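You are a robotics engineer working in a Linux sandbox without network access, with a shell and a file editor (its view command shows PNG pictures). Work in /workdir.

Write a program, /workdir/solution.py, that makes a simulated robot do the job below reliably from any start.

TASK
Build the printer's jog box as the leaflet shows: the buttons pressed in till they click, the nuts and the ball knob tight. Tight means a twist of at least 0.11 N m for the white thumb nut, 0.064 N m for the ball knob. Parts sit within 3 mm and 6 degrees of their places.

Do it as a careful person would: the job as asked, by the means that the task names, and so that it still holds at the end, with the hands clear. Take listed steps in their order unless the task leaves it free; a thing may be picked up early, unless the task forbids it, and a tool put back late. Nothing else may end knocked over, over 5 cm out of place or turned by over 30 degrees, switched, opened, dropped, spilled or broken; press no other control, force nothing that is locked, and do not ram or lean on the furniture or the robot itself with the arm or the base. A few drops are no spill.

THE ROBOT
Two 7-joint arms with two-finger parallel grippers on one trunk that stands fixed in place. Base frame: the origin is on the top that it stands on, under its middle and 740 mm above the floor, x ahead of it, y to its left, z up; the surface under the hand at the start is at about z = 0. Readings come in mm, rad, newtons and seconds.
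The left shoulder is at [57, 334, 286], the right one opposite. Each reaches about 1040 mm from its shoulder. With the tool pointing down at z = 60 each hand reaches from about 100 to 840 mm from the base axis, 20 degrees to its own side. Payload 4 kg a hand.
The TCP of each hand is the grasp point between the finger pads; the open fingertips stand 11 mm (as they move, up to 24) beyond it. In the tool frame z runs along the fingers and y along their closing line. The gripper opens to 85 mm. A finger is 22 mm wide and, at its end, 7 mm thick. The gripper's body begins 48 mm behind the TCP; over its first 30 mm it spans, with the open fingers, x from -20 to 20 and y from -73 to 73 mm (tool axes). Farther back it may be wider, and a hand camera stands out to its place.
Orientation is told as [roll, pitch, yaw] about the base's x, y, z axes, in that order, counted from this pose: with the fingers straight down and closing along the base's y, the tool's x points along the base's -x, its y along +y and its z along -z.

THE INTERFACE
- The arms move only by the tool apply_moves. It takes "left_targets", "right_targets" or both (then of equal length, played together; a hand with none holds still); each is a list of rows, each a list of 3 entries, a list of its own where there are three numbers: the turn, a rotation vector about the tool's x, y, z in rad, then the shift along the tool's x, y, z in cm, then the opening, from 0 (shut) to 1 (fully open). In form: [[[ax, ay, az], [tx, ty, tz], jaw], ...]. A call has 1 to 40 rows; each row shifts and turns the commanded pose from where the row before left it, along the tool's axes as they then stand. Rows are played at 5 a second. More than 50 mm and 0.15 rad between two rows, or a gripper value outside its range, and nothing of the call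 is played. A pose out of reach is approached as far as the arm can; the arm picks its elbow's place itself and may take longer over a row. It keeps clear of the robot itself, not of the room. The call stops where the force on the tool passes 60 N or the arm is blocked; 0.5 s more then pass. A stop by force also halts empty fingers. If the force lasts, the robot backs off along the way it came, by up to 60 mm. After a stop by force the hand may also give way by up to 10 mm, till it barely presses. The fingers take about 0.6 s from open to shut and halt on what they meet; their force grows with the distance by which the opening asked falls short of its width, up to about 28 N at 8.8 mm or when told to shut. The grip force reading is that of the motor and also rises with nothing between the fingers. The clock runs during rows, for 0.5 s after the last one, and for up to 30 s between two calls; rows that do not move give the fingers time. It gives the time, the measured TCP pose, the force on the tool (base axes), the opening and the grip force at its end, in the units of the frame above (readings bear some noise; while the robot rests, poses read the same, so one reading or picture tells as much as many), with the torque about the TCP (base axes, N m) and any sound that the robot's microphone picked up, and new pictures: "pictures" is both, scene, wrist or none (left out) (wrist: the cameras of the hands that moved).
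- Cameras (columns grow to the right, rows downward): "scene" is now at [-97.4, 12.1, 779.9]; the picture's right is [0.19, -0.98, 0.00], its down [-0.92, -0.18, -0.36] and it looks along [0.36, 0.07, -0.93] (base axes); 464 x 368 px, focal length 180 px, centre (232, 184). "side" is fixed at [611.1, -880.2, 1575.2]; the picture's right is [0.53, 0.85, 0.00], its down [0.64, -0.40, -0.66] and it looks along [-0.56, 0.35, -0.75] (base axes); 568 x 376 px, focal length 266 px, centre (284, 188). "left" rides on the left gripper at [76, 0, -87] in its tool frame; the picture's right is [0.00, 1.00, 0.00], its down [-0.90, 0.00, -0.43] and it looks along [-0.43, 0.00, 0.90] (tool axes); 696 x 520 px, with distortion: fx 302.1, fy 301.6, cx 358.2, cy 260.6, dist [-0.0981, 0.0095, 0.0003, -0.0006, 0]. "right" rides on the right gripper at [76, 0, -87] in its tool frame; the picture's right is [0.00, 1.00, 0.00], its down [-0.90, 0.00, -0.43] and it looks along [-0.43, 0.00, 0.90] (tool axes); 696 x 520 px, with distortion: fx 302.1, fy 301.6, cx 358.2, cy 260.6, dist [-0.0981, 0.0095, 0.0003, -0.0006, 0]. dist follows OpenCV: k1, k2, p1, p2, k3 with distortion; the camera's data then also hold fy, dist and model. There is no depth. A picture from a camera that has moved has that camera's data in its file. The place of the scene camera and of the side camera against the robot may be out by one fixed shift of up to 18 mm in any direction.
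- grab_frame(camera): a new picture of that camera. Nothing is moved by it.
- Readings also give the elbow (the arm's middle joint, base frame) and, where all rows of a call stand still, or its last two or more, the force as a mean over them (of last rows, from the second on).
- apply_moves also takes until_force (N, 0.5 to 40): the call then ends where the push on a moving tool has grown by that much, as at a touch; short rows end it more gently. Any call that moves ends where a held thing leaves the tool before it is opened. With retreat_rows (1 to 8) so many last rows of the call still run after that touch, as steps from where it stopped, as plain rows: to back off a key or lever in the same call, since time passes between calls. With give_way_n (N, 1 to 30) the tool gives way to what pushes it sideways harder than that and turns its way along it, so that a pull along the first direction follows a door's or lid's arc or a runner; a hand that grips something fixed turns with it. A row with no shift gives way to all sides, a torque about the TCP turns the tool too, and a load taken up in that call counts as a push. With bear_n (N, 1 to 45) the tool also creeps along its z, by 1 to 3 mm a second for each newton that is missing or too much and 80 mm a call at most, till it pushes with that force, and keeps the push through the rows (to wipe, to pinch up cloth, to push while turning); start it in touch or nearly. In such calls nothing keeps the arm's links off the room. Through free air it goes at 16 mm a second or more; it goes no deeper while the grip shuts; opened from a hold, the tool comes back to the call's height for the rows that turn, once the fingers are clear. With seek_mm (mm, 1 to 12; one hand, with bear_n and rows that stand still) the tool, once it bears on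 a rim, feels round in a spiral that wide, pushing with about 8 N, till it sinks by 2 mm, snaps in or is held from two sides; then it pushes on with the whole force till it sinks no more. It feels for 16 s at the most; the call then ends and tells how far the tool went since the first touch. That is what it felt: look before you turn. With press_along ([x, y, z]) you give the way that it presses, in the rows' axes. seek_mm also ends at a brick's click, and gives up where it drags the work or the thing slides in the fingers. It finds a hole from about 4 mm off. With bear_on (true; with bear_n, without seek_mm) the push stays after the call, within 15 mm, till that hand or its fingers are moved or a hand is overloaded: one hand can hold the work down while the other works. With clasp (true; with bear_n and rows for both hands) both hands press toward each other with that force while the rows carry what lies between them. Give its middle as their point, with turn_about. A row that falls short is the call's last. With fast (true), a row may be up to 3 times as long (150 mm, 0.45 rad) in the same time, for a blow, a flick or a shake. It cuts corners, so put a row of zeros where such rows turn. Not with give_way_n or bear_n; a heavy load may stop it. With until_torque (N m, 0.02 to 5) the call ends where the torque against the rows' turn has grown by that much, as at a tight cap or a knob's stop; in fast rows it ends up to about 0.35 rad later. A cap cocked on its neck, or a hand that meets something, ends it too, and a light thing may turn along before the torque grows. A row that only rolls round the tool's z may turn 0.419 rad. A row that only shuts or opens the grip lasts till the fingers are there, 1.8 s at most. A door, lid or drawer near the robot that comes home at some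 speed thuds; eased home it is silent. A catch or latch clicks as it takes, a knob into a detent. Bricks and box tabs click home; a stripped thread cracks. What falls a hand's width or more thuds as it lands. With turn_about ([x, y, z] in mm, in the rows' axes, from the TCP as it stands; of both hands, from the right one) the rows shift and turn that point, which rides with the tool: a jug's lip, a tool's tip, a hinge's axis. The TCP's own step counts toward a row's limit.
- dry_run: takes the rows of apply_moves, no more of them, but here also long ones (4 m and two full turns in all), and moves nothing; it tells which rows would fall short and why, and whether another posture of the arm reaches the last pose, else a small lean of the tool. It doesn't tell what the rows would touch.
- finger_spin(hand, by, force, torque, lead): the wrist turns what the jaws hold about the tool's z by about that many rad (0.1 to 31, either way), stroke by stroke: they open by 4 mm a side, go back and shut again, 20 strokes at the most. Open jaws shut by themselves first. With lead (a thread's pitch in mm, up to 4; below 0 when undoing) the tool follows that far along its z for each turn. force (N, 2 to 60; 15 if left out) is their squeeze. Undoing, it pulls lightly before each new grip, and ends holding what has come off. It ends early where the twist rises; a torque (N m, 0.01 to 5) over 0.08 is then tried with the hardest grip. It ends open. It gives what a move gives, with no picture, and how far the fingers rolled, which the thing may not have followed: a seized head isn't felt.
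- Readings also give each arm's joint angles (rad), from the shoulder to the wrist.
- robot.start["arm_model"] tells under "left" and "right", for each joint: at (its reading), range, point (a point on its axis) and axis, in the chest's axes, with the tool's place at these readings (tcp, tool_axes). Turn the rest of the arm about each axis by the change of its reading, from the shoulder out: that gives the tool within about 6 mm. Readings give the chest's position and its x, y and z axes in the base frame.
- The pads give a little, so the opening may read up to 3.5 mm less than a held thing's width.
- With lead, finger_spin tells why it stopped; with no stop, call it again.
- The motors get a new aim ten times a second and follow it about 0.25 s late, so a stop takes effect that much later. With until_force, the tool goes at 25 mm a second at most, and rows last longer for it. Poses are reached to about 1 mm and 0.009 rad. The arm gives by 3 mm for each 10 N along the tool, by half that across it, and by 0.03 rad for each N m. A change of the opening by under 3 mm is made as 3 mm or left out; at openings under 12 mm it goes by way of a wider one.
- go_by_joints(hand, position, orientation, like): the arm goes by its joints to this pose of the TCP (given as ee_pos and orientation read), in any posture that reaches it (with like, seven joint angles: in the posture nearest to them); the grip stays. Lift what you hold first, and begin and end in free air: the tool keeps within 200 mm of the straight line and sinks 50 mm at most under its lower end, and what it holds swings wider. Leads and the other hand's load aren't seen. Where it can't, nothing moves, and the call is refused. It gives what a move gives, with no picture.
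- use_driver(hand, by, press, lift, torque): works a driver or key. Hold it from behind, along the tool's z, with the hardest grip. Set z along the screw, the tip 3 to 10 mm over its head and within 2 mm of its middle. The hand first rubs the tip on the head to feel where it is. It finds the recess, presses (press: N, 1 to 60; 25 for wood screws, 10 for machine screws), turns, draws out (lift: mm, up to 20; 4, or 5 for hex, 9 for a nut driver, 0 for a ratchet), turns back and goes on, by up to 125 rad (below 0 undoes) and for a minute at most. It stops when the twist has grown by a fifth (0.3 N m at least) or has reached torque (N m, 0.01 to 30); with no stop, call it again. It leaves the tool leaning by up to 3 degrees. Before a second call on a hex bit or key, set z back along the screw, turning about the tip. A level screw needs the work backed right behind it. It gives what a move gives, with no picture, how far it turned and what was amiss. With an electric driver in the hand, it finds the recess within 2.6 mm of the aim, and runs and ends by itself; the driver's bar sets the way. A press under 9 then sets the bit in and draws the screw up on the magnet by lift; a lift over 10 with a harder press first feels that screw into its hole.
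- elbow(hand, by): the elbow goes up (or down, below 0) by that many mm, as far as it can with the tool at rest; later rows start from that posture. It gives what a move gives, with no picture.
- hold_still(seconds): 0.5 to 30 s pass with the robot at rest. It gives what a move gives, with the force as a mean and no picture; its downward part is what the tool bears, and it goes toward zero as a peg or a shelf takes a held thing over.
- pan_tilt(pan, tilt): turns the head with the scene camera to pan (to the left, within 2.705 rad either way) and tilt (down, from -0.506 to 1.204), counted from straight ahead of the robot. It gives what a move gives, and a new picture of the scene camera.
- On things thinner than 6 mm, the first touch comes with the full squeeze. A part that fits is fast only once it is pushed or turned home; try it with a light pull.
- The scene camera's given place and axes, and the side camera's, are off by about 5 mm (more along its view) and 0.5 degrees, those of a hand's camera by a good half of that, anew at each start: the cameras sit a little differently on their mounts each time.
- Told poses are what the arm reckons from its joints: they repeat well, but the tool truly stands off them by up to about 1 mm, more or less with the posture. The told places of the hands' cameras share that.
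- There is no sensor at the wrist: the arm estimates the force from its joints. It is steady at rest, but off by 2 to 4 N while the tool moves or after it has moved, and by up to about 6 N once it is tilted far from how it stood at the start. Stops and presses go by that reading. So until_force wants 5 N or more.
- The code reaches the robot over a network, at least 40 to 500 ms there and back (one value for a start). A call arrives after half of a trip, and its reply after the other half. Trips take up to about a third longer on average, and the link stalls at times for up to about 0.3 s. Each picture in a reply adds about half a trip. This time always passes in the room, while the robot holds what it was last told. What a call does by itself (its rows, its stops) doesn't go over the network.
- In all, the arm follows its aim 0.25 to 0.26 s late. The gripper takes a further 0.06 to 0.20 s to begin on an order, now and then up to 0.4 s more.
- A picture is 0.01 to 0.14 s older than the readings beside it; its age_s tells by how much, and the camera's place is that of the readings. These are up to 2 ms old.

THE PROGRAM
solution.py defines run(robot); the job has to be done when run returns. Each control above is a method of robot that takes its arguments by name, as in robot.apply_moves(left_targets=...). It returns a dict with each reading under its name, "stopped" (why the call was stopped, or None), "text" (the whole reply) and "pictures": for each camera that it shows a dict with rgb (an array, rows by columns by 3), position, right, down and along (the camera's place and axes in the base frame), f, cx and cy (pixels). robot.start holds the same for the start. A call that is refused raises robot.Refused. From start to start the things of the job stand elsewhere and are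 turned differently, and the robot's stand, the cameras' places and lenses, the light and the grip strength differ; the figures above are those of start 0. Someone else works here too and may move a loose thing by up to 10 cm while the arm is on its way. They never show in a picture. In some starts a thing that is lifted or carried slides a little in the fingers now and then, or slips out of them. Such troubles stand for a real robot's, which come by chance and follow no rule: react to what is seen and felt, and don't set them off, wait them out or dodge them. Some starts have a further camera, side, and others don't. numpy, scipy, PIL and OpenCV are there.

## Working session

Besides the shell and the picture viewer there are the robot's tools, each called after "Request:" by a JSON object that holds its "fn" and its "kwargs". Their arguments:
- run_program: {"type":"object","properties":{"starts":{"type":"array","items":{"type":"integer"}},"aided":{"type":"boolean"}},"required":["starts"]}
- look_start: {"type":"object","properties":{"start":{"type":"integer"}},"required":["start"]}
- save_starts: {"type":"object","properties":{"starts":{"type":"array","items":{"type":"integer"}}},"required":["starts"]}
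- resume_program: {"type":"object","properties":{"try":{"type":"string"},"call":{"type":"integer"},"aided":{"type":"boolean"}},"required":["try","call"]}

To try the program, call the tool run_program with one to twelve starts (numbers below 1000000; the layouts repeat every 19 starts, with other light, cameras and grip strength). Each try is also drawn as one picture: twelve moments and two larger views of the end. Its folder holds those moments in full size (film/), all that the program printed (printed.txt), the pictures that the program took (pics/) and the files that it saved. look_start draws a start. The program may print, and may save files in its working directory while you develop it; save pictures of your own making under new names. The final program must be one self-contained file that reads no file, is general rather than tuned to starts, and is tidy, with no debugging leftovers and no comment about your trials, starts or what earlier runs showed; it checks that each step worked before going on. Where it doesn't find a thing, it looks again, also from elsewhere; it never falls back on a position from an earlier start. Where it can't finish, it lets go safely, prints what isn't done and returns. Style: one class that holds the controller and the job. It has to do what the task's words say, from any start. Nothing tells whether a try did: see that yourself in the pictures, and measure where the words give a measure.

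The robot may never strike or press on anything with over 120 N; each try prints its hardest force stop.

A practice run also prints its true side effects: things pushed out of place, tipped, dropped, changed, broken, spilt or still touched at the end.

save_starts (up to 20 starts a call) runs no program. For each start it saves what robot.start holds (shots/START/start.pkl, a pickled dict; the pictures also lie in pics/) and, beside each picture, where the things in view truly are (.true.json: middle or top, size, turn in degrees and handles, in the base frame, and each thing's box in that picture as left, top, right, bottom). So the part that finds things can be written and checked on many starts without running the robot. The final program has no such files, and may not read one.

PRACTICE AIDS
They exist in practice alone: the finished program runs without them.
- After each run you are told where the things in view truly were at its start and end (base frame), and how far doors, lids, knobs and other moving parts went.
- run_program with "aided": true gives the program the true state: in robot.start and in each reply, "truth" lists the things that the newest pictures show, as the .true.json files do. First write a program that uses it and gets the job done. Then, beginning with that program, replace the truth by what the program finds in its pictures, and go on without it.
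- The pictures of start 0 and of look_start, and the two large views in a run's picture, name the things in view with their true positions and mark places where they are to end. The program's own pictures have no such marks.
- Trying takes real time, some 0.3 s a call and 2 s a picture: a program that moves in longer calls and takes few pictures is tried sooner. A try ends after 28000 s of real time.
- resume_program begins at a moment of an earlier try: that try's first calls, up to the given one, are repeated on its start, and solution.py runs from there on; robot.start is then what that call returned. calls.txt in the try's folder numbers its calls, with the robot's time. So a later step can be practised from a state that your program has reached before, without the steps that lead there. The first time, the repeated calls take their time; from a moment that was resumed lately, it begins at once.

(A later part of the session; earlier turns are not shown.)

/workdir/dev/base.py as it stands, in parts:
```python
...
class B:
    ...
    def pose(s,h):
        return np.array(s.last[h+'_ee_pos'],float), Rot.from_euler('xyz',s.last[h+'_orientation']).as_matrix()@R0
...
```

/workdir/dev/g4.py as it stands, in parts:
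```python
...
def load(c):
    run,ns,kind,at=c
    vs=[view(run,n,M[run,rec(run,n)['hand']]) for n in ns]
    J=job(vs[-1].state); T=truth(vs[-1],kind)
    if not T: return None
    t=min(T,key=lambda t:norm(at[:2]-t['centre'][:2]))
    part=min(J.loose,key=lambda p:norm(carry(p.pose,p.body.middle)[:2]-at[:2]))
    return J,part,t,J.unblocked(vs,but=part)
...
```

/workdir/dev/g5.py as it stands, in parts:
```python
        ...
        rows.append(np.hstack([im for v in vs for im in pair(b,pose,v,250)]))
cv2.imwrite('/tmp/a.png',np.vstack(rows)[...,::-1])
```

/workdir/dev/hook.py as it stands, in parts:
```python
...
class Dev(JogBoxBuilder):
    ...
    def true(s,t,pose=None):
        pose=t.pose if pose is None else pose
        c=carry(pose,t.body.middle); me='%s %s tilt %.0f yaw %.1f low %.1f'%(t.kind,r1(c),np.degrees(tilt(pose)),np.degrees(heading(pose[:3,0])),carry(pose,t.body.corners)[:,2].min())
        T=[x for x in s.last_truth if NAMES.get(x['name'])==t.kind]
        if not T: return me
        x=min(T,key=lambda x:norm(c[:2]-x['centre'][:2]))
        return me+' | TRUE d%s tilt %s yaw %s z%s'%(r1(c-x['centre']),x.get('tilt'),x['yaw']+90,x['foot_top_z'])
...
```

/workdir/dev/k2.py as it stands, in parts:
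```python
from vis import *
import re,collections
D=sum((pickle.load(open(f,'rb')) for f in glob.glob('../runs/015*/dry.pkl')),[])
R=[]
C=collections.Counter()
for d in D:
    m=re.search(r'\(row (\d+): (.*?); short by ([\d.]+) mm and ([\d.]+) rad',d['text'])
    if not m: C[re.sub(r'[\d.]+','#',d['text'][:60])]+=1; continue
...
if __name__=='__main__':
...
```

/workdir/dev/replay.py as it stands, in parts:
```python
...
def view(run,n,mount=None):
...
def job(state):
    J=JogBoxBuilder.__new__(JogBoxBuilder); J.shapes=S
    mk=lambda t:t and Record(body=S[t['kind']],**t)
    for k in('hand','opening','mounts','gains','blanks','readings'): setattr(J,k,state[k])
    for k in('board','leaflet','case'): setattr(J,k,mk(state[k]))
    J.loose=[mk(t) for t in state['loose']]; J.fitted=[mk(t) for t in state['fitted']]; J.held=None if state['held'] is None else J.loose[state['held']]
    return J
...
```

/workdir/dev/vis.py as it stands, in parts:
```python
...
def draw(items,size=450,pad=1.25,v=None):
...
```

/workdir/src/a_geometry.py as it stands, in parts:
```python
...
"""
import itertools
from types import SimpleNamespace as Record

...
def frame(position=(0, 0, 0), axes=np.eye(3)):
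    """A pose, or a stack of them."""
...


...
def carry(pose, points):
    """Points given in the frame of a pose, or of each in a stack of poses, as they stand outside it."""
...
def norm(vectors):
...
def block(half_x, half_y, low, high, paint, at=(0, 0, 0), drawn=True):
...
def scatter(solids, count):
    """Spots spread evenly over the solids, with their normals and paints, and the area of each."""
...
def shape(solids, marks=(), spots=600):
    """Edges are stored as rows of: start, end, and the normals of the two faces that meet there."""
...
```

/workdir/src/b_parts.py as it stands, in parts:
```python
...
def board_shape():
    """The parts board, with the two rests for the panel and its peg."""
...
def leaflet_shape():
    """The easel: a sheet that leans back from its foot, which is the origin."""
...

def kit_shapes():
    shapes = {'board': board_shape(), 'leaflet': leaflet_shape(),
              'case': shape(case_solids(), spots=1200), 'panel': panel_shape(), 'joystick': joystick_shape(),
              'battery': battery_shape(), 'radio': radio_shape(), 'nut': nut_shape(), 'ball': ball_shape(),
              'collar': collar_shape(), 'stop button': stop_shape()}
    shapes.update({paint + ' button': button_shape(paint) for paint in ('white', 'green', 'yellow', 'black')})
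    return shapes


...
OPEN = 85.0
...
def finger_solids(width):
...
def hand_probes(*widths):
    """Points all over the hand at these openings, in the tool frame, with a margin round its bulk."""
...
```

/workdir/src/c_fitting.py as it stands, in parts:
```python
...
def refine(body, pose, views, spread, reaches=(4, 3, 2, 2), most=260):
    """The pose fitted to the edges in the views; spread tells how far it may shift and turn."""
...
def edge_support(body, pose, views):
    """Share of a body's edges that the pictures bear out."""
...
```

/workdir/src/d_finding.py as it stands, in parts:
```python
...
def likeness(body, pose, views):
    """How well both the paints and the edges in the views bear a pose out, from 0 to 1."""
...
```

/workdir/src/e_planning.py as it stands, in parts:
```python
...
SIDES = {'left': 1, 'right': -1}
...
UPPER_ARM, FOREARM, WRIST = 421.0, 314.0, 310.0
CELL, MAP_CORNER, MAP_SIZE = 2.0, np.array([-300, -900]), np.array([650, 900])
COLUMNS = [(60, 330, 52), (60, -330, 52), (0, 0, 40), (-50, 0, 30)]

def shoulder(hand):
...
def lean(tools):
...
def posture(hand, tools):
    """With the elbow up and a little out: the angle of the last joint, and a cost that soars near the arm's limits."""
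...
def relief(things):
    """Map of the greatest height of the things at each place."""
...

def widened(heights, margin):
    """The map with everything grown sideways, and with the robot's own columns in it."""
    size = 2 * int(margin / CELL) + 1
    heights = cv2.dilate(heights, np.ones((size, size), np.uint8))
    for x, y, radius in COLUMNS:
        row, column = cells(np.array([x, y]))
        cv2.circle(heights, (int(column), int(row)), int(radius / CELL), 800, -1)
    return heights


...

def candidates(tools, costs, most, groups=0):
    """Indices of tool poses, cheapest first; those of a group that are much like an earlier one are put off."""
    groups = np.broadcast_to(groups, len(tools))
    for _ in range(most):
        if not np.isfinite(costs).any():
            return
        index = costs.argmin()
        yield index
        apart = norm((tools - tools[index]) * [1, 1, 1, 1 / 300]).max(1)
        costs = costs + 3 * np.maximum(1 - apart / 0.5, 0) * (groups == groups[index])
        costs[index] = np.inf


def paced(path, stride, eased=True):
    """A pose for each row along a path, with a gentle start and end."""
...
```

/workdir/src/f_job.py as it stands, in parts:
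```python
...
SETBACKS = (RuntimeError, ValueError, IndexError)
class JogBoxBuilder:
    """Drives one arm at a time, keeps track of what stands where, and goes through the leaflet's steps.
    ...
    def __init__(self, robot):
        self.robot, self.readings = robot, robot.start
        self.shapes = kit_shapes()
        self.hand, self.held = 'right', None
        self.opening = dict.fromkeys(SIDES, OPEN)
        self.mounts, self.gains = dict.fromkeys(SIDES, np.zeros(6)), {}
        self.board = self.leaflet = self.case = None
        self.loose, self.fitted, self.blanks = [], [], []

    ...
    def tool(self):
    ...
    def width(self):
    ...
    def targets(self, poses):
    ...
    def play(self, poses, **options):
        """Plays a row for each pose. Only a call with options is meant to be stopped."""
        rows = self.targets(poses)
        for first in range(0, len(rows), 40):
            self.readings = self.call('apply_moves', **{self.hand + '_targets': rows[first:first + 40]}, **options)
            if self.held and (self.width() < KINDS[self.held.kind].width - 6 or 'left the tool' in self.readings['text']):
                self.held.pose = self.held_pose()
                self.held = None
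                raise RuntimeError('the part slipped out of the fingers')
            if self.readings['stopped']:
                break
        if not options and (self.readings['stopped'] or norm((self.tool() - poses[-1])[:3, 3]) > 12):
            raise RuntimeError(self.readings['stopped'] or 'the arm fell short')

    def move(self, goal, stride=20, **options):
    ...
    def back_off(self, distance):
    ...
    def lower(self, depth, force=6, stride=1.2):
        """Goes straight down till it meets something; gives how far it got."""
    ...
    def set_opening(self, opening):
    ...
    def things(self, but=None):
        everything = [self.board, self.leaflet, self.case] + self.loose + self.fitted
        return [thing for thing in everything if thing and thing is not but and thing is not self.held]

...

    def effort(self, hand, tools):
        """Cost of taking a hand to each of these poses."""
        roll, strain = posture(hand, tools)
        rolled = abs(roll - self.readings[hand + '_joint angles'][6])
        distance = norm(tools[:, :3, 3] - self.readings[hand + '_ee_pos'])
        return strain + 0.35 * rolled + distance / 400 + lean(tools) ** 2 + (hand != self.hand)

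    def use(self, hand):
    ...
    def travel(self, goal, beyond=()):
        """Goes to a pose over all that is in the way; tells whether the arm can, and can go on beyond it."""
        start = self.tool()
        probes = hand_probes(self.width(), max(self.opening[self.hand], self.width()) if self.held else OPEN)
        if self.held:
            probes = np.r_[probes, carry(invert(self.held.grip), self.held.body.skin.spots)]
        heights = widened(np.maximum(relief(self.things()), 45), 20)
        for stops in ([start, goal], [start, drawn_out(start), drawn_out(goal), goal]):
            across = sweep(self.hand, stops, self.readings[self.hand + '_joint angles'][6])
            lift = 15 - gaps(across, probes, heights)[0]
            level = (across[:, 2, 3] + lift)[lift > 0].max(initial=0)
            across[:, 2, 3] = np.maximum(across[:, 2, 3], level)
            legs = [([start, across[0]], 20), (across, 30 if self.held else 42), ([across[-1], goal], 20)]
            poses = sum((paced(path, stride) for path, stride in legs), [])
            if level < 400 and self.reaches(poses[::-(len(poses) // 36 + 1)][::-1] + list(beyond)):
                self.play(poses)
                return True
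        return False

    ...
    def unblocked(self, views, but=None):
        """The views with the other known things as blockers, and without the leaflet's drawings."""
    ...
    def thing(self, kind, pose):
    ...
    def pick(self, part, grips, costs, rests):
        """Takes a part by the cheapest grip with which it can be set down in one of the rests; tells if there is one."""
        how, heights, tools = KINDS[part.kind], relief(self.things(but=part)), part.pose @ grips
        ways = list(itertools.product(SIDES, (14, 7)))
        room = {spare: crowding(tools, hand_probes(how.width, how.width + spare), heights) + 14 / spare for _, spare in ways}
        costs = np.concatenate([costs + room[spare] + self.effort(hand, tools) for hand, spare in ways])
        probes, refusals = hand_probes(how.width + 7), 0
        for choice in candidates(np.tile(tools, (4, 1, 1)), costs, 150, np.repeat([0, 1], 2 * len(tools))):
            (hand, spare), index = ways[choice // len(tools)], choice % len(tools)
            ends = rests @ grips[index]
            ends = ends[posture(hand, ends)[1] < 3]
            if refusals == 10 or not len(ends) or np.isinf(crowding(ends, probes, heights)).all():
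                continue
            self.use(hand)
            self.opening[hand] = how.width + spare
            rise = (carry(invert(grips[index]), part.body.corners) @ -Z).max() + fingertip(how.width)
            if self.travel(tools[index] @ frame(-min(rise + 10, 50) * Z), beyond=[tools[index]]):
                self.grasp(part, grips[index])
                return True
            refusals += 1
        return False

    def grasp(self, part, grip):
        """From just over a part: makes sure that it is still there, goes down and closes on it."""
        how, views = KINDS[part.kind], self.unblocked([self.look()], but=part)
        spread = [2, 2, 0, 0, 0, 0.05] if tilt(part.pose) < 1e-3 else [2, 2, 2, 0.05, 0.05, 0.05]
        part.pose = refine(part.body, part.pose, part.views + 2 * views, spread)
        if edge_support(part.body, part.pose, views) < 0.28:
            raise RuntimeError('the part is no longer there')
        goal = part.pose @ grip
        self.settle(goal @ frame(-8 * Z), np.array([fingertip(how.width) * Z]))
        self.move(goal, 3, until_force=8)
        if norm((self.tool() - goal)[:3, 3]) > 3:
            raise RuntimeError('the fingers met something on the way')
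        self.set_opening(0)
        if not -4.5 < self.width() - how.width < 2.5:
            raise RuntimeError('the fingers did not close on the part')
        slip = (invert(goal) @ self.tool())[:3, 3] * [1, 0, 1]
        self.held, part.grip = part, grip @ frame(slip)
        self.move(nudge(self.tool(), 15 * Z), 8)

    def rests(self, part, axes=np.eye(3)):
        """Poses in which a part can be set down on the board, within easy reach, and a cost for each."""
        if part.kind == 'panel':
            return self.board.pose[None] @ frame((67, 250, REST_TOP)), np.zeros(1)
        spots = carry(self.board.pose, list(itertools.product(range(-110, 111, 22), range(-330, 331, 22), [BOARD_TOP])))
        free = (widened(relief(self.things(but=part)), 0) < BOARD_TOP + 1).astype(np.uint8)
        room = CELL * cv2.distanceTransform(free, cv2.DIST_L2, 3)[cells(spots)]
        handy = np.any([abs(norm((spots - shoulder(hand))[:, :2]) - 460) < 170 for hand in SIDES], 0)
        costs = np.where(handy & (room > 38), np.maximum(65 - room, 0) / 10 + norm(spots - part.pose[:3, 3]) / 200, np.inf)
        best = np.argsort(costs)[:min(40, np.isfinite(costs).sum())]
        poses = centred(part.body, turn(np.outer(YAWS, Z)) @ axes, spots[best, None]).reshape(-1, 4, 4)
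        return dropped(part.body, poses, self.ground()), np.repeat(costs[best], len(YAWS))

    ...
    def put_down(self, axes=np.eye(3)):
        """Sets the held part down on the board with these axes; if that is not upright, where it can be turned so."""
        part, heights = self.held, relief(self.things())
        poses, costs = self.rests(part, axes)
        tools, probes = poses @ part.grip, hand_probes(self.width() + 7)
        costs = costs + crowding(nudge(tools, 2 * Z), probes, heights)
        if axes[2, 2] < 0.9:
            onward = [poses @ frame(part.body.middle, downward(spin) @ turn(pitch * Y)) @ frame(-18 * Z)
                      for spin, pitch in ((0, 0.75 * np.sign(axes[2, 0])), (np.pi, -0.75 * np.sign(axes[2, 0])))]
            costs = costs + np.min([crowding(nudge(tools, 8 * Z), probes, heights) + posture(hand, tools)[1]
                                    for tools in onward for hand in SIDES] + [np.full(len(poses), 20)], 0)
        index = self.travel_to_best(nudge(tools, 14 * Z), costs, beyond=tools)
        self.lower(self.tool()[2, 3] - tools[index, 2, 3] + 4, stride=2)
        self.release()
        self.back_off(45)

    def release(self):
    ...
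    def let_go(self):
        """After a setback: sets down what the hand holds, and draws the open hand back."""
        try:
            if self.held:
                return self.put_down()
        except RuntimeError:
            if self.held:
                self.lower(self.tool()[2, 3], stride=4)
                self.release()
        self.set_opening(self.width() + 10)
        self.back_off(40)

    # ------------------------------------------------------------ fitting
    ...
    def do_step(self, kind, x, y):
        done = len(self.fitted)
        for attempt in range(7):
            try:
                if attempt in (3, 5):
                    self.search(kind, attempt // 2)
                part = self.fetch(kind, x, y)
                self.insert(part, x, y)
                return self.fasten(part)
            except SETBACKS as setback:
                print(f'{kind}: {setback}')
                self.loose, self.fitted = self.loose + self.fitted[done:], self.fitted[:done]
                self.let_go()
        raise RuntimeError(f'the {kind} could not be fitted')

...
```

Request:
{"fn": "run_program", "kwargs": {"starts": [0,2], "aided": true}}

```text
start 0: the program ran to its end; ended at 51 s after 132 calls; force stops 0; side effects: none; picture: runs/015_start0/film.png
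truly, at the start (base frame, mm): joystick unit middle [267.0, 335.0, 47.0], turned 73.0 degrees; battery block middle [206.0, 297.0, 17.0], turned -177.0 degrees; button panel middle [407.0, 350.0, 33.0], turned -90.0 degrees; dust collar middle [462.0, -331.0, 6.0], turned -13.0 degrees; white thumb nut middle [408.0, -74.0, 15.0], turned 68.0 degrees; white thumb nut middle [452.0, -90.0, 15.0], turned 29.0 degrees; ball knob middle [501.0, -203.0, 15.0], turned 121.0 degrees; white push button middle [144.0, -44.0, 14.0], turned -134.0 degrees; green push button middle [296.0, -309.0, 14.0], turned -59.0 degrees; yellow push button middle [293.0, -135.0, 22.0], turned -49.0 degrees; black push button middle [170.0, -134.0, 14.0], turned -116.0 degrees; black push button middle [62.0, -104.0, 14.0], turned -149.0 degrees; stop button middle [254.0, -218.0, 28.0], turned 22.0 degrees; jog box leaflet middle [616.0, 109.0, 133.0], turned -91.0 degrees; jog box case middle [340.0, 100.0, 36.0], turned -90.0 degrees; jog box parts board middle [340.0, 100.0, 10.0], turned -90.0 degrees
truly, at the end (base frame, mm): joystick unit middle [267.0, 335.0, 47.0], turned 73.0 degrees; battery block middle [206.0, 297.0, 17.0], turned -177.0 degrees; button panel middle [407.0, 350.0, 33.0], turned -90.0 degrees; dust collar middle [462.0, -331.0, 6.0], turned -13.0 degrees; white thumb nut middle [408.0, -74.0, 15.0], turned 68.0 degrees; white thumb nut middle [452.0, -90.0, 15.0], turned 29.0 degrees; ball knob middle [501.0, -203.0, 15.0], turned 121.0 degrees; white push button middle [144.0, -44.0, 14.0], turned -134.0 degrees; green push button middle [296.0, -309.0, 14.0], turned -59.0 degrees; yellow push button middle [293.0, -135.0, 22.0], turned -49.0 degrees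; black push button middle [170.0, -134.0, 14.0], turned -116.0 degrees; black push button middle [62.0, -104.0, 14.0], turned -149.0 degrees; stop button middle [254.0, -218.0, 28.0], turned 22.0 degrees; yellow cloth middle [309.0, -531.0, 21.0], its own corners [[252.0, -595.0, 1.0], [227.0, -528.0, 1.0], [382.0, -540.0, 1.0], [358.0, -645.0, 2.0]], 24% lying open; purple filament reel middle [625.0, -612.0, 99.0], turned -40.0 degrees; yellow filament reel middle [630.0, -620.0, 33.0], turned -90.0 degrees

start 2: the program ran to its end; ended at 47 s after 132 calls; force stops 0; side effects: none; picture: runs/015_start2/film.png
truly, at the start (base frame, mm): joystick unit middle [102.0, 180.0, 39.0], turned -114.0 degrees; battery block middle [210.0, 265.0, 17.0], turned -180.0 degrees; radio module middle [209.0, 439.0, 11.0], turned 154.0 degrees; button panel middle [407.0, 300.0, 33.0], turned -90.0 degrees; dust collar middle [469.0, -370.0, 6.0], turned 141.0 degrees; white thumb nut middle [473.0, -82.0, 15.0], turned -85.0 degrees; white thumb nut middle [473.0, 28.0, 15.0], turned 85.0 degrees; ball knob middle [464.0, -203.0, 23.0], turned 162.0 degrees; white push button middle [60.0, -128.0, 14.0], turned -41.0 degrees; green push button middle [238.0, -119.0, 22.0], turned 142.0 degrees; yellow push button middle [211.0, -292.0, 22.0], turned -137.0 degrees; black push button middle [167.0, -85.0, 14.0], turned 116.0 degrees; black push button middle [271.0, -305.0, 22.0], turned -151.0 degrees; stop button middle [211.0, -170.0, 28.0], turned -168.0 degrees; jog box leaflet middle [610.0, -35.0, 133.0], turned -87.0 degrees; jog box case middle [340.0, 50.0, 36.0], turned -90.0 degrees
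truly, at the end (base frame, mm): joystick unit middle [102.0, 180.0, 39.0], turned -114.0 degrees; battery block middle [210.0, 265.0, 17.0], turned -180.0 degrees; radio module middle [209.0, 439.0, 11.0], turned 154.0 degrees; button panel middle [407.0, 300.0, 33.0], turned -90.0 degrees; dust collar middle [469.0, -370.0, 6.0], turned 141.0 degrees; white thumb nut middle [473.0, -82.0, 15.0], turned -85.0 degrees; white thumb nut middle [473.0, 28.0, 15.0], turned 85.0 degrees; ball knob middle [464.0, -203.0, 23.0], turned 162.0 degrees; white push button middle [60.0, -128.0, 14.0], turned -41.0 degrees; green push button middle [238.0, -119.0, 22.0], turned 142.0 degrees; yellow push button middle [211.0, -292.0, 22.0], turned -137.0 degrees; black push button middle [167.0, -85.0, 14.0], turned 116.0 degrees; black push button middle [271.0, -305.0, 22.0], turned -151.0 degrees; stop button middle [211.0, -170.0, 28.0], turned -168.0 degrees; yellow cloth middle [309.0, -581.0, 21.0], its own corners [[252.0, -645.0, 1.0], [227.0, -578.0, 1.0], [382.0, -590.0, 1.0], [358.0, -695.0, 2.0]], 24% lying open; purple filament reel middle [625.0, -662.0, 99.0], turned -40.0 degrees
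```

```bash
cd /workdir/dev; sed -i 's/runs\/014/runs\/015/' k2.py; cat > k3.py <<'E'
from k2 import *
def PP(w):
    F=finger_solids(w); return np.concatenate([scatter(F,2500)[0]]+[s.corners for s in F])
Q=[d for d in R if d['rad']<0.02]
for op in (35,42,56):
    for w in (op,85):
        P=PP(w); r=np.array([norm(carry(d['T'],P)[:,:2]-d['col']).min() for d in Q if d['op']==op]); print('  ',op,w,len(r),np.percentile(r,[0,5,25,50,75,95,100]).round())
E
python k3.py
```

```text
   35 35 65 [ 46.  49.  53.  55.  59.  70. 141.]
   35 85 65 [ 35.  36.  41.  45.  48.  65. 128.]
   42 42 64 [ 39.  47.  53.  55.  58.  73. 120.]
   42 85 64 [ 28.  37.  42.  46.  49.  70. 103.]
   56 56 67 [ 47.  50.  52.  55.  58.  73. 111.]
   56 85 67 [ 39.  41.  45.  49.  52.  67. 105.]
```

```bash
cd /workdir
python - <<'E'
import re
def sub(f,a,b):
    s=open(f).read(); assert s.count(a)==1,(f,a,s.count(a)); open(f,'w').write(s.replace(a,b))
B,P,J='src/b_parts.py','src/e_planning.py','src/f_job.py'
sub(B,'''def kit_shapes():
    shapes = {'board': board_shape(), 'leaflet': leaflet_shape(),
''','''def clutter_shape():
    """The bench's far corners, as seen from the board: other things are kept there."""
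    return shape([block(half_x, half_y, 0, height, 'print', (410 - half_x, side * (880 - half_y), 0), drawn=False)
                  for half_x, half_y, height in ((118, 145, 140), (62, 210, 95)) for side in (-1, 1)], spots=50)


def kit_shapes():
    shapes = {'board': board_shape(), 'leaflet': leaflet_shape(), 'clutter': clutter_shape(),
''')
sub(P,"COLUMNS = [(60, 330, 52), (60, -330, 52), (0, 0, 40), (-50, 0, 30)]","COLUMNS = [(60, 330, 50), (60, -330, 50), (0, 0, 42), (-50, 0, 30)]")
sub(P,"def widened(heights, margin):","def widened(heights, margin, columns=COLUMNS):")
sub(P,"    for x, y, radius in COLUMNS:","    for x, y, radius in columns:")
sub(P,"int(radius / CELL), 800","int((radius + margin) / CELL), 800")
sub(P,'''def candidates(tools''','''def resemblance(tools, other):
    """For each tool pose: 1 where it is the other one, falling to 0 at some distance."""
    return np.maximum(1 - norm((tools - other) * [1, 1, 1, 1 / 300]).max(1) / 0.5, 0)


def candidates(tools''')
sub(P,'''        apart = norm((tools - tools[index]) * [1, 1, 1, 1 / 300]).max(1)
        costs = costs + 3 * np.maximum(1 - apart / 0.5, 0) * (groups == groups[index])
''','''        costs = costs + 3 * resemblance(tools, tools[index]) * (groups == groups[index])
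''')
sub(J,"self.loose, self.fitted, self.blanks = [], [], []","self.loose, self.fitted, self.blanks, self.mishaps = [], [], [], []")
sub(J,'''        """Plays a row for each pose. Only a call with options is meant to be stopped."""
        rows = self.targets(poses)
''','''        """Plays a row for each pose. Only a call with options is meant to be stopped; any other then backs out."""
        start, rows = self.tool(), self.targets(poses)
''')
sub(J,'''        if not options and (self.readings['stopped'] or norm((self.tool() - poses[-1])[:3, 3]) > 12):
            raise RuntimeError(self.readings['stopped'] or 'the arm fell short')
''','''        reason = self.readings['stopped']
        if not options and (reason or norm((self.tool() - poses[-1])[:3, 3]) > 12):
            self.mishaps.append(self.tool())
            if reason:
                way = [start] + poses[:resemblance(np.array(poses), self.tool()).argmax()]
                self.play(paced([self.tool()] + way[:-8:-1], 20), pictures='none')
            raise RuntimeError(reason or 'the arm fell short')
''')
sub(J,'''        everything = [self.board, self.leaflet, self.case] + self.loose + self.fitted
''','''        clutter = self.board and self.thing('clutter', frame(self.board.pose[:3, 3]))
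        everything = [self.board, self.leaflet, self.case, clutter] + self.loose + self.fitted
''')
sub(J,'''    def effort(self, hand, tools):
        """Cost of taking a hand to each of these poses."""
        roll, strain = posture(hand, tools)
        rolled = abs(roll - self.readings[hand + '_joint angles'][6])
        distance = norm(tools[:, :3, 3] - self.readings[hand + '_ee_pos'])
        return strain + 0.35 * rolled + distance / 400 + lean(tools) ** 2 + (hand != self.hand)
''','''    def strain(self, hand, tools):
        """Cost of each of these poses for an arm; its wrist must stay off the wall behind the leaflet."""
        limit = self.leaflet.pose[0, 3] + 140 if self.leaflet else np.inf
        return np.where(tools[:, 0, 3] - (WRIST + 50) * tools[:, 0, 2] < limit, posture(hand, tools)[1], np.inf)

    def effort(self, hand, tools):
        """Cost of taking a hand to each of these poses; it is higher near where something went wrong."""
        rolled = abs(posture(hand, tools)[0] - self.readings[hand + '_joint angles'][6])
        distance = norm(tools[:, :3, 3] - self.readings[hand + '_ee_pos'])
        shunned = sum(4 * resemblance(tools, mishap) for mishap in self.mishaps)
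        return self.strain(hand, tools) + shunned + 0.35 * rolled + distance / 400 + lean(tools) ** 2 + (hand != self.hand)
''')
sub(J,'''        probes = hand_probes(self.width(), max(self.opening[self.hand], self.width()) if self.held else OPEN)
''','''        probes = hand_probes(self.width(), max(self.opening[self.hand], self.width()))
''')
sub(J,"heights = widened(np.maximum(relief(self.things()), 45), 20)","heights = widened(np.maximum(relief(self.things()), 45), 20, columns=())")
sub(J,"            ends = ends[posture(hand, ends)[1] < 3]","            ends = ends[self.strain(hand, ends) < 3]")
sub(J,'''            self.opening[hand] = how.width + spare
            rise''','''            if self.opening[hand] != how.width + spare:
                self.set_opening(how.width + spare)
            rise''')
sub(J,'''        handy = np.any([abs(norm((spots - shoulder(hand))[:, :2]) - 460) < 170 for hand in SIDES], 0)
        costs = np.where(handy & (room > 38), np.maximum(65 - room, 0) / 10 + norm(spots - part.pose[:3, 3]) / 200, np.inf)
''','''        cramped = np.maximum(290 - np.min([norm((spots - shoulder(hand))[:, :2]) for hand in SIDES], 0), 0) / 20
        cramped += np.maximum(270 - spots[:, 0], 0) / 50 + np.maximum(65 - room, 0) / 10
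        costs = np.where(room > 38, cramped + norm(spots - part.pose[:3, 3]) / 200, np.inf)
''')
sub(J,"probes, heights) + posture(hand, tools)[1]\n","probes, heights) + self.strain(hand, tools)\n")
sub(J,'''        """After a setback: sets down what the hand holds, and draws the open hand back."""
        try:
            if self.held:
                return self.put_down()
        except RuntimeError:
            if self.held:
                self.lower(self.tool()[2, 3], stride=4)
                self.release()
        self.set_opening(self.width() + 10)
        self.back_off(40)
''','''        """After a setback: sets down what the hand holds, on the board or else right there, and draws the hand back."""
        with contextlib.suppress(*SETBACKS):
            if self.held:
                return self.put_down()
        with contextlib.suppress(*SETBACKS):
            if self.held:
                self.lower(self.tool()[2, 3], stride=4)
                self.release()
        with contextlib.suppress(*SETBACKS):
            if not self.held and not self.opening[self.hand]:
                self.set_opening(self.width() + 10)
            self.back_off(np.clip(130 - self.tool()[2, 3], 5, 40))
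''')
sub(J,'''        done = len(self.fitted)
''','''        done, self.mishaps = len(self.fitted), []
''')
sub(J,'''        if norm((self.tool() - goal)[:3, 3]) > 3:
            raise RuntimeError('the fingers met something on the way')
        self.set_opening(0)
        if not -4.5 < self.width() - how.width < 2.5:
            raise RuntimeError('the fingers did not close on the part')
''','''        arrived = norm((self.tool() - goal)[:3, 3]) < 3
        if arrived:
            self.set_opening(0)
        if not -4.5 < self.width() - how.width < 2.5:
            self.mishaps.append(goal)
            raise RuntimeError('the fingers did not close on the part' if arrived else 'the fingers met something on the way')
''')
sub('src/a_geometry.py',"import itertools\n","import contextlib\nimport itertools\n")
sub('dev/replay.py',"    J=JogBoxBuilder.__new__(JogBoxBuilder); J.shapes=S\n","    J=JogBoxBuilder.__new__(JogBoxBuilder); J.shapes=S; J.mishaps=[]\n")
E
cat src/c_fitting.py | sed -n 1,228p | grep -n "def " ; cat src/d_finding.py | grep -n "def "; grep -n "no longer" -B4 runs/013*/log.txt | grep -v DRY | cut -c1-230 | sed 's/runs.013_//'
```

```text
19:def paint_odds(colours):
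35:def white_balance(views):
47:def make_view(picture, hand, tool, width):
60:def adjust(view, mount, gains):
72:def changed(view, **fields):
76:def hide(view, solids, pose, margin):
87:def project(view, points):
99:def sample(image, pixels):
109:def edge_points(body, which, part):
114:def blocked(body, pose, points, eye):
124:def contour(body, pose, view, most=260):
163:def nearest_edges(view, line, reach):
185:def fit(scene, spread, reaches, most=260):
212:def refine(body, pose, views, spread, reaches=(4, 3, 2, 2), most=260):
214:    def moved(numbers):
220:def edge_support(body, pose, views):
5:def evidence(body, view):
19:def overlap(body, poses, proof):
35:def climb(body, poses, views, spread, rounds, batch, ground=None):
40:    def merit(trials):
60:def likeness(body, pose, views):
66:def blobs(views, paint, radius, heights):
86:def views_of(place, views, most=4):
93:def centred(body, axes, places):
98:def hover(body, poses, ground):
104:def dropped(body, poses, ground):
108:def find_flat(body, views, height, xs, ys, yaws=(0,)):
115:def recognise(body, place, axes, views, ground, give):
122:def tipped(angles, yaws=YAWS, spins=(0,)):
127:def study(body, how, place, ground, views):
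start22/log.txt-51- 127  204.4  266 l mv 9 {'until_force': 6} [247.4, 275.6, 38.5] [-0.005, -0.524, -2.615] F [-0.4, -2.6, 1.0] w 33.9 stopped in row 9 (left hand): the force on the tool changed by as much as w
start22/log.txt-52- 135  216.3  280 l examined True battery [230.8, 267.2, 16.3] tilt 0 yaw 30.1 low 7.8 | TRUE d[-1.2, 1.2, -0.7] tilt 0 yaw 30.0 z[8.0, 25.0] like 0.42
start22/log.txt-53- 139  228.9  291 r grasp lean 0 rel 0 open 48 q [0.892, 1.227, -1.094, 1.091, 1.037, 1.34, 1.833] pred 1.98
start22/log.txt-54- 140  228.9  293 r grasped battery [231.0, 267.4, 16.3] tilt 0 yaw 30.4 low 7.8 | TRUE d[-1.0, 1.4, -0.7] tilt 0 yaw 30.0 z[8.0, 25.0] w 47.9
start22/log.txt:55: 140  228.9  293 r SETBACK RuntimeError: the part is no longer there
--
start31/log.txt-27-  72  123.6  161 l mv 10 {'until_force': 6} [254.7, 176.4, 37.2] [0.004, -0.347, 2.093] F [-2.1, 1.6, 0.8] w 26.0 stopped in row 10 (left hand): the force on the tool changed by as much as 
start31/log.txt-28-  80  137.6  178 l examined True radio [253.4, 178.4, 15.5] tilt 0 yaw 120.2 low 8.2 | TRUE d[0.4, -0.6, 0.5] tilt 0 yaw 120.0 z[8.0, 22.0] like 0.56
start31/log.txt-29-  84  151.9  190 r grasp lean 0 rel 0 open 40 q [0.674, 1.148, -1.141, 1.445, 1.072, 1.239, 0.157] pred 0.49
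start31/log.txt-30-  85  151.9  192 r grasped radio [253.2, 178.3, 15.5] tilt 0 yaw 121.0 low 8.2 | TRUE d[0.2, -0.7, 0.5] tilt 0 yaw 120.0 z[8.0, 22.0] w 40.5
start31/log.txt:31:  85  151.9  192 r SETBACK RuntimeError: the part is no longer there
--
start37/log.txt-53- 158  359.9  423 l examined True radio [268.3, -9.1, 24.1] tilt 16 yaw 145.1 low 13.7 | TRUE d[-0.7, -1.1, -2.9] tilt 0 yaw -35.0 z[20.0, 34.0] like 0.25
start37/log.txt-54- 158  359.9  423 l stand_up radio
start37/log.txt-55- 162  381.5  439 r grasp lean 33 rel 30 open 40 q [0.778, 1.171, -1.1, 1.618, 1.089, 1.703, 0.41] pred 0.62
start37/log.txt-56- 163  381.5  441 r grasped radio [268.4, -9.2, 24.3] tilt 15 yaw 145.0 low 13.9 | TRUE d[-0.6, -1.2, -2.7] tilt 0 yaw -35.0 z[20.0, 34.0] w 39.7
start37/log.txt:57: 163  381.5  441 r SETBACK RuntimeError: the part is no longer there
```

```bash
cd /workdir; sed -i "s/way\[:-8:-1\], 20), pictures='none')/way[:-8:-1], 20), until_force=30)/" src/f_job.py; sed -n 120,228p src/c_fitting.py; cd dev; rm -f /tmp/a.png; cat > k4.py <<'E'
from replay import *
ims=[]
for run,n,kind in (('013_start22',140,'battery'),('013_start31',85,'radio'),('013_start37',163,'radio')):
    v=view(run,n); J=job(v.state); part=[p for p in J.loose if p.kind==kind][0]
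    vs=J.unblocked([v],but=part); p=refine(part.body,part.pose,vs,[3,3,0,0,0,0.05],(7,5,3,2,2))
    print(edge_support(part.body,part.pose,vs),edge_support(part.body,p,vs),(p-part.pose)[:3,3].round(1),likeness(part.body,part.pose,vs),likeness(part.body,p,vs))
    ims.append(np.vstack([draw([(part.body,part.pose,vs[0])],330,1.6),draw([(part.body,p,vs[0])],330,1.6)]))
Image.fromarray(np.hstack(ims)).save('/tmp/a.png')
E
python k4.py
```

```text
    near[near] = ((enter < leave) & (leave > 1.5)).any(0)
    return near


def contour(body, pose, view, most=260):
    """Points on the edges of a body that show in a view, with their outward normals in the picture."""
    eye = carry(invert(pose), view.pose[:3, 3])
    start, end, one, other = body.edges.transpose(1, 0, 2)
    sight = eye - start
    front = (one * sight).sum(1) > 0, (other * sight).sum(1) > 0
    shown = (front[0] != front[1]) | (body.sharp & front[0])
    length = shown * norm(np.cross(end - start, unit(sight))) / norm(sight) * view.focal[0]
    total = np.cumsum(length)
    stops = np.arange(0.7, total[-1], max(1.5, total[-1] / most))
    which = np.searchsorted(total, stops)
    part = 1 - (total[which] - stops) / length[which]
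    local = edge_points(body, which, part)
    sight = unit(eye - local)
    outward = unit(np.cross((end - start)[which], sight))
    outward *= np.where((outward * (one + other)[which]).sum(1) < 0, -1, 1)[:, None]
    enter, leave = ray_depths(body.solids, local, sight, inset=0.1)
    seen = ~((enter < leave) & (leave > 0)).any(0)
    enter, leave = ray_depths(body.solids, local + 0.5 * outward, sight)
    outer = ~(enter < leave).any(0)
    first, second = (normals[which] @ pose[2, :3] for normals in (one, other))
    both = (front[0] & front[1])[which]
    outward = np.where(both[:, None], unit(np.cross(sight, (end - start)[which])), outward)
    brighter = np.where(both, (first - second) * np.sign(((one - other)[which] * outward).sum(1)),
                        1 - np.where(front[0][which], first, second))
    points = carry(pose, local)
    pixels = project(view, points)
    tangent = unit(project(view, carry(pose, local + 0.1 * unit(end - start)[which])) - pixels)
    normal = tangent[:, ::-1] * [1, -1]
    aside = project(view, carry(pose, local + outward)) - pixels
    normal *= np.where((normal * aside).sum(1) < 0, -1, 1)[:, None]
    seen &= sample(view.clear, pixels) > 0.99
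    for blocker, blocker_pose in view.blockers:
        if blocker is not body:
            seen &= ~blocked(blocker, blocker_pose, points, view.pose[:3, 3])
    return Record(points=local[seen], pixels=pixels[seen], normal=normal[seen], outer=outer[seen],
                  brighter=(np.round(brighter) * ~outer)[seen], paints=set(body.skin.paints) & set(view.shares))


def nearest_edges(view, line, reach):
    """Offset to the likeliest edge along each normal, and a weight for it."""
    steps = np.arange(-reach - 1.5, reach + 1.6, 0.5)
    places = line.pixels[:, None] + steps[:, None] * line.normal[:, None]
    tangent = line.normal[:, None, ::-1] * [1, -1]
    colour = sum(sample(view.tones, places + side * tangent) for side in (-1.2, 0, 1.2)) / 3
    strength = norm(colour[:, 2:] - colour[:, :-2]) / (colour[..., 0].mean(1, keepdims=True) + 40)
    left, middle, right, steps = strength[:, :-2], strength[:, 1:-1], strength[:, 2:], steps[2:-2]
    merit = (middle >= left) * (middle > right) * np.minimum(middle, 0.08 + 0.2 * middle)
    if len(line.paints) == 1:
        merit *= np.where(line.brighter[:, None] * (colour[:, 3:-1, 0] - colour[:, 1:-3, 0]) < 0, 0.2, 1)
    if line.paints:
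        paint = sum(sample(view.shares[name], places) / 255 for name in line.paints)
        merit *= np.where(line.outer[:, None], np.clip(0.3 + 2 * (paint[:, :-4] - paint[:, 4:]), 0.1, 1), 1)
    merit *= np.exp(-0.5 * (steps / (0.6 * reach)) ** 2) * (sample(view.clear, places[:, 2:-2]) > 0.5)
    best = np.arange(len(merit)), merit.argmax(1)
    left, middle, right = left[best], middle[best], right[best]
    miss = steps[best[1]] + 0.25 * (right - left) / np.maximum(2 * middle - left - right, 1e-6)
    weight = (merit[best] > 0) * middle ** 2 / (middle ** 2 + 0.04 ** 2)
    return np.where(weight > 0, miss, 0), weight


def fit(scene, spread, reaches, most=260):
    """Finds the numbers for which the edges of scene(numbers) lie on those in the pictures.

    scene gives a list of (body, pose, view); spread is how far each number may be from zero.
    """
    spread = np.maximum(spread, 1e-5)
    numbers = np.zeros(len(spread))
    for reach in reaches:
        items = scene(numbers)
        lines = [contour(*item, most) for item in items]
        found = [nearest_edges(item[2], line, reach) for item, line in zip(items, lines)]
        miss, weight = (np.concatenate(column) for column in zip(*found))
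        weight *= np.concatenate([np.where(line.outer, 1.0, 0.6) for line in lines])
        slopes = []
        for step in np.diag(spread * 1e-3):
            moved = [project(view, carry(pose, line.points)) - line.pixels
                     for (_, pose, view), line in zip(scene(numbers + step), lines)]
            slopes.append(np.concatenate([(m * line.normal).sum(1) for m, line in zip(moved, lines)]) * 1e3)
        slopes, change = np.array(slopes).T, np.zeros(len(spread))
        for _ in range(5):
            trust = 0.5 * weight / (1 + ((miss - slopes @ change) / (0.3 * reach)) ** 2) ** 2
            change = np.linalg.solve(slopes.T * trust @ slopes + np.eye(len(spread)),
                                     slopes.T @ (trust * miss) - numbers / spread)
        numbers += change * spread
    return numbers


def refine(body, pose, views, spread, reaches=(4, 3, 2, 2), most=260):
    """The pose fitted to the edges in the views; spread tells how far it may shift and turn."""
    def moved(numbers):
        return nudge(pose, numbers[:3], numbers[3:], body.middle)

    return moved(fit(lambda numbers: [(body, moved(numbers), view) for view in views], spread, reaches, most))


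def edge_support(body, pose, views):
    """Share of a body's edges that the pictures bear out."""
    hits, count = 0.0, 20.0
    for view in views:
        line = contour(body, pose, view)
        miss, weight = nearest_edges(view, line, 2)
        worth = np.where(line.outer, 1.0, 0.5)
        hits, count = hits + (worth * weight * np.exp(-0.5 * (miss / 0.8) ** 2)).sum(), count + worth.sum()
    return hits / count
0.16170139822883955 0.6593173859391995 [ 1.8 -1.1 -0. ] 0.0927299755134496 0.42825966671712845
0.06355154216743533 0.7279332028195961 [-1.6  0.5 -0. ] 0.044891126331723576 0.5700051414743076
0.23478575609462204 0.3619928228878354 [ 2.1 -0.6 -0. ] 0.08930520030573842 0.147805988346498
```

View /tmp/a.png

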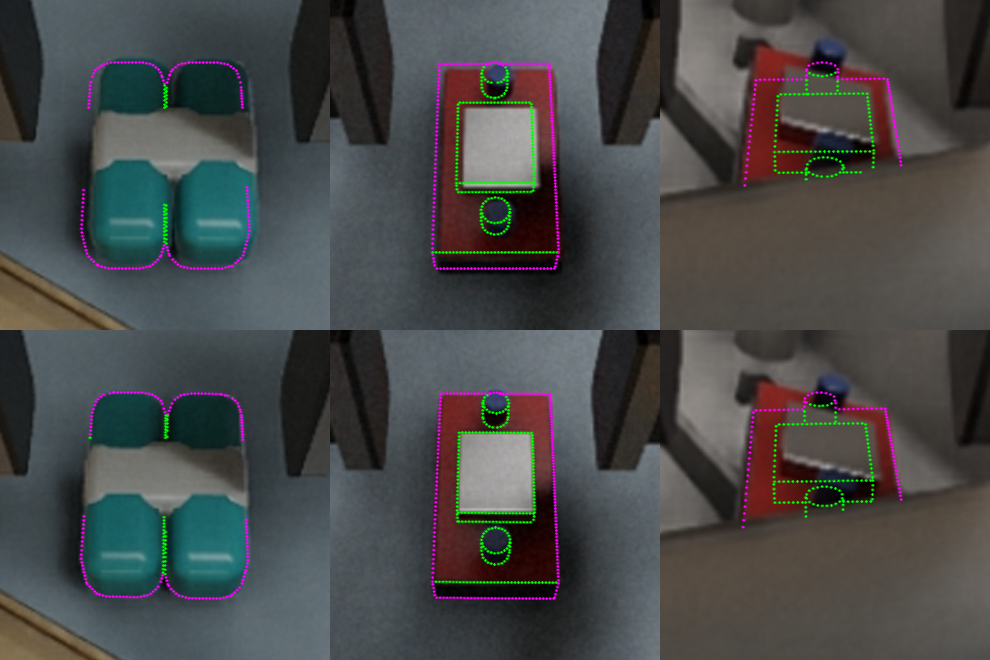

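```bash
cd /workdir; cat > dev/ed.py <<'E'
def sub(f,a,b):
    f='/workdir/'+f; s=open(f).read(); assert s.count(a)==1,(f,a,s.count(a)); open(f,'w').write(s.replace(a,b))
A,B,C,D,P,J=('src/'+n for n in('a_geometry.py','b_parts.py','c_fitting.py','d_finding.py','e_planning.py','f_job.py'))
E
cd dev; python - <<'E'
from ed import *
sub(J,'''        part.pose = refine(part.body, part.pose, part.views + 2 * views, spread)
        if edge_support(part.body, part.pose, views) < 0.28:
            raise RuntimeError('the part is no longer there')
''','''        poses = [refine(part.body, part.pose, part.views + 2 * views, spread)]
        poses.append(refine(part.body, poses[0], views, [3, 3, 0, 0, 0, 0.03], (7, 5, 3, 2, 2)))
        supports = np.array([edge_support(part.body, pose, views) for pose in poses]) * [1, 0.75]
        part.pose = poses[supports.argmax()]
        if supports.max() < 0.28:
            raise RuntimeError('the part is no longer there')
''')
E
cat g4.py | head -20; cat ../src/d_finding.py | sed -n 86,144p; python - <<'E'
import json,glob
for f in glob.glob('/workdir/shots/7/pics/000_side.true.json'):
    j=json.load(open(f))
    for t in (j if isinstance(j,list) else j.get('things',j)):
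        if t.get('tilt'): print(t)
E
```

```text
"""regression of study() on the examine views of run 008"""
from replay import *
import re
from multiprocessing import Pool
M=pickle.load(open('/tmp/mounts.pkl','rb'))
def cases():
    out=[]
    for s in (3,6,7,12):
        run=f'008_start{s}'; ns=numbers(run)
        for l in open(f'/workdir/runs/{run}/log.txt'):
            m=re.match(r'\s*(\d+) .* examined (\w+) ([a-z ]+) \[([^\]]*)\]',l)
            if m and m[3]!='panel':
                n=int(m[1]); i=ns.index(n); out.append((run,tuple(ns[i-1:i+1]),m[3],np.array(eval(m[4]))))
    return out
def load(c):
    run,ns,kind,at=c
    vs=[view(run,n,M[run,rec(run,n)['hand']]) for n in ns]
    J=job(vs[-1].state); T=truth(vs[-1],kind)
    if not T: return None
    t=min(T,key=lambda t:norm(at[:2]-t['centre'][:2]))
def views_of(place, views, most=4):
    """The nearest views that show a place and what is round it."""
    ring = place + 15 * np.array([X, Y, -X, -Y])
    showing = [view for view in views if sample(view.clear, project(view, ring)).min() > 0.5]
    return sorted(showing, key=lambda view: norm(view.pose[:3, 3] - place))[:most]


def centred(body, axes, places):
    """Poses of a body, turned so, with its middle at these places."""
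    return frame(places - axes @ body.middle, axes)


def hover(body, poses, ground):
    """How far a body in these poses is clear of the ground."""
    spots = carry(poses, body.skin.spots)
    return (spots[..., 2] - ground[cells(spots)]).min(-1)


def dropped(body, poses, ground):
    return nudge(poses, -hover(body, poses, ground)[..., None] * Z)


def find_flat(body, views, height, xs, ys, yaws=(0,)):
    """Pose of a large thing that stands level at a known height."""
    guesses = [frame((x, y, height), turn(yaw * Z)) for x in xs for y in ys for yaw in yaws]
    pose = climb(body, guesses, views, [15, 15, 0, 0, 0, 0.1], rounds=8, batch=96)
    return refine(body, pose, views, [8, 8, 0, 0, 0, 0.04], (10, 6, 4, 3))


def recognise(body, place, axes, views, ground, give):
    """Pose of a small part that rests near a place with about one of these sets of axes; its tilt may give so much."""
    guesses = dropped(body, centred(body, axes, place), ground)
    pose = climb(body, guesses, views, [5, 5, 0, give, give, 0.2], rounds=7, batch=48, ground=ground)
    return refine(body, pose, views, [2, 2, 1, give, give, 0.15])


def tipped(angles, yaws=YAWS, spins=(0,)):
    """Axes that are turned about their own z, then tipped toward each yaw."""
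    return Rotation.from_euler('ZYZ', list(itertools.product(yaws, angles, spins))).as_matrix()


def study(body, how, place, ground, views):
    """Pose and likeness of a small part in close views; it is taken for upright unless they speak against it."""
    low, high = (change(ground, np.ones((3, 3), np.uint8)) for change in (cv2.erode, cv2.dilate))
    upright = recognise(body, place, tipped([0]), views, low, 0)
    trials = [(upright, 1.15)]
    if how.lying:
        spins = YAWS[:6] if how.length else (0,)
        for yaws in YAWS.reshape(6, 2):
            trials.append((recognise(body, place, tipped([0.2, 0.45, 0.75], yaws, spins), views, low, 0.12), 1))
            trials.append((recognise(body, place, tipped([how.lying], yaws, how.spins[:2]), views, low, 0.01), 1))
        trials.append((recognise(body, place, tipped([np.pi]), views, low, 0), 0.8))
        trials.append((recognise(body, place, tipped([1.2, 1.6, 2]), views, low, 0.15), 0.9))
    scores = [likeness(body, pose, views) * trust * (hover(body, pose, low) > -3.5) * (hover(body, pose, high) < 3.5)
              for pose, trust in trials]
    pose = trials[np.argmax(scores)][0]
    if 0 < tilt(pose) < 0.09 and how.lying:
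        pose = refine(body, nudge(pose, spin=swing(pose[:3, 2], Z), pivot=body.middle), views, [2, 2, 1, 0, 0, 0.1])
    return pose, max(scores)
{'name': 'dust collar', 'centre': [443.0, -252.0, 11.0], 'size': [32.0, 32.0, 12.0], 'yaw': 101.0, 'tilt': 22, 'foot_top_z': [-1.0, 24.0]}
{'name': 'white thumb nut', 'centre': [432.0, -154.0, 15.0], 'size': [24.0, 24.0, 14.0], 'yaw': 9.0, 'tilt': 2, 'foot_top_z': [8.0, 22.0]}
{'name': 'white thumb nut', 'centre': [445.0, 163.0, 12.0], 'size': [24.0, 24.0, 14.0], 'yaw': -82.0, 'tilt': 90, 'foot_top_z': [-1.0, 25.0]}
{'name': 'green push button', 'centre': [158.0, -338.0, 13.0], 'size': [28.0, 28.0, 28.0], 'yaw': 5.0, 'tilt': 84, 'foot_top_z': [-6.0, 33.0]}
```

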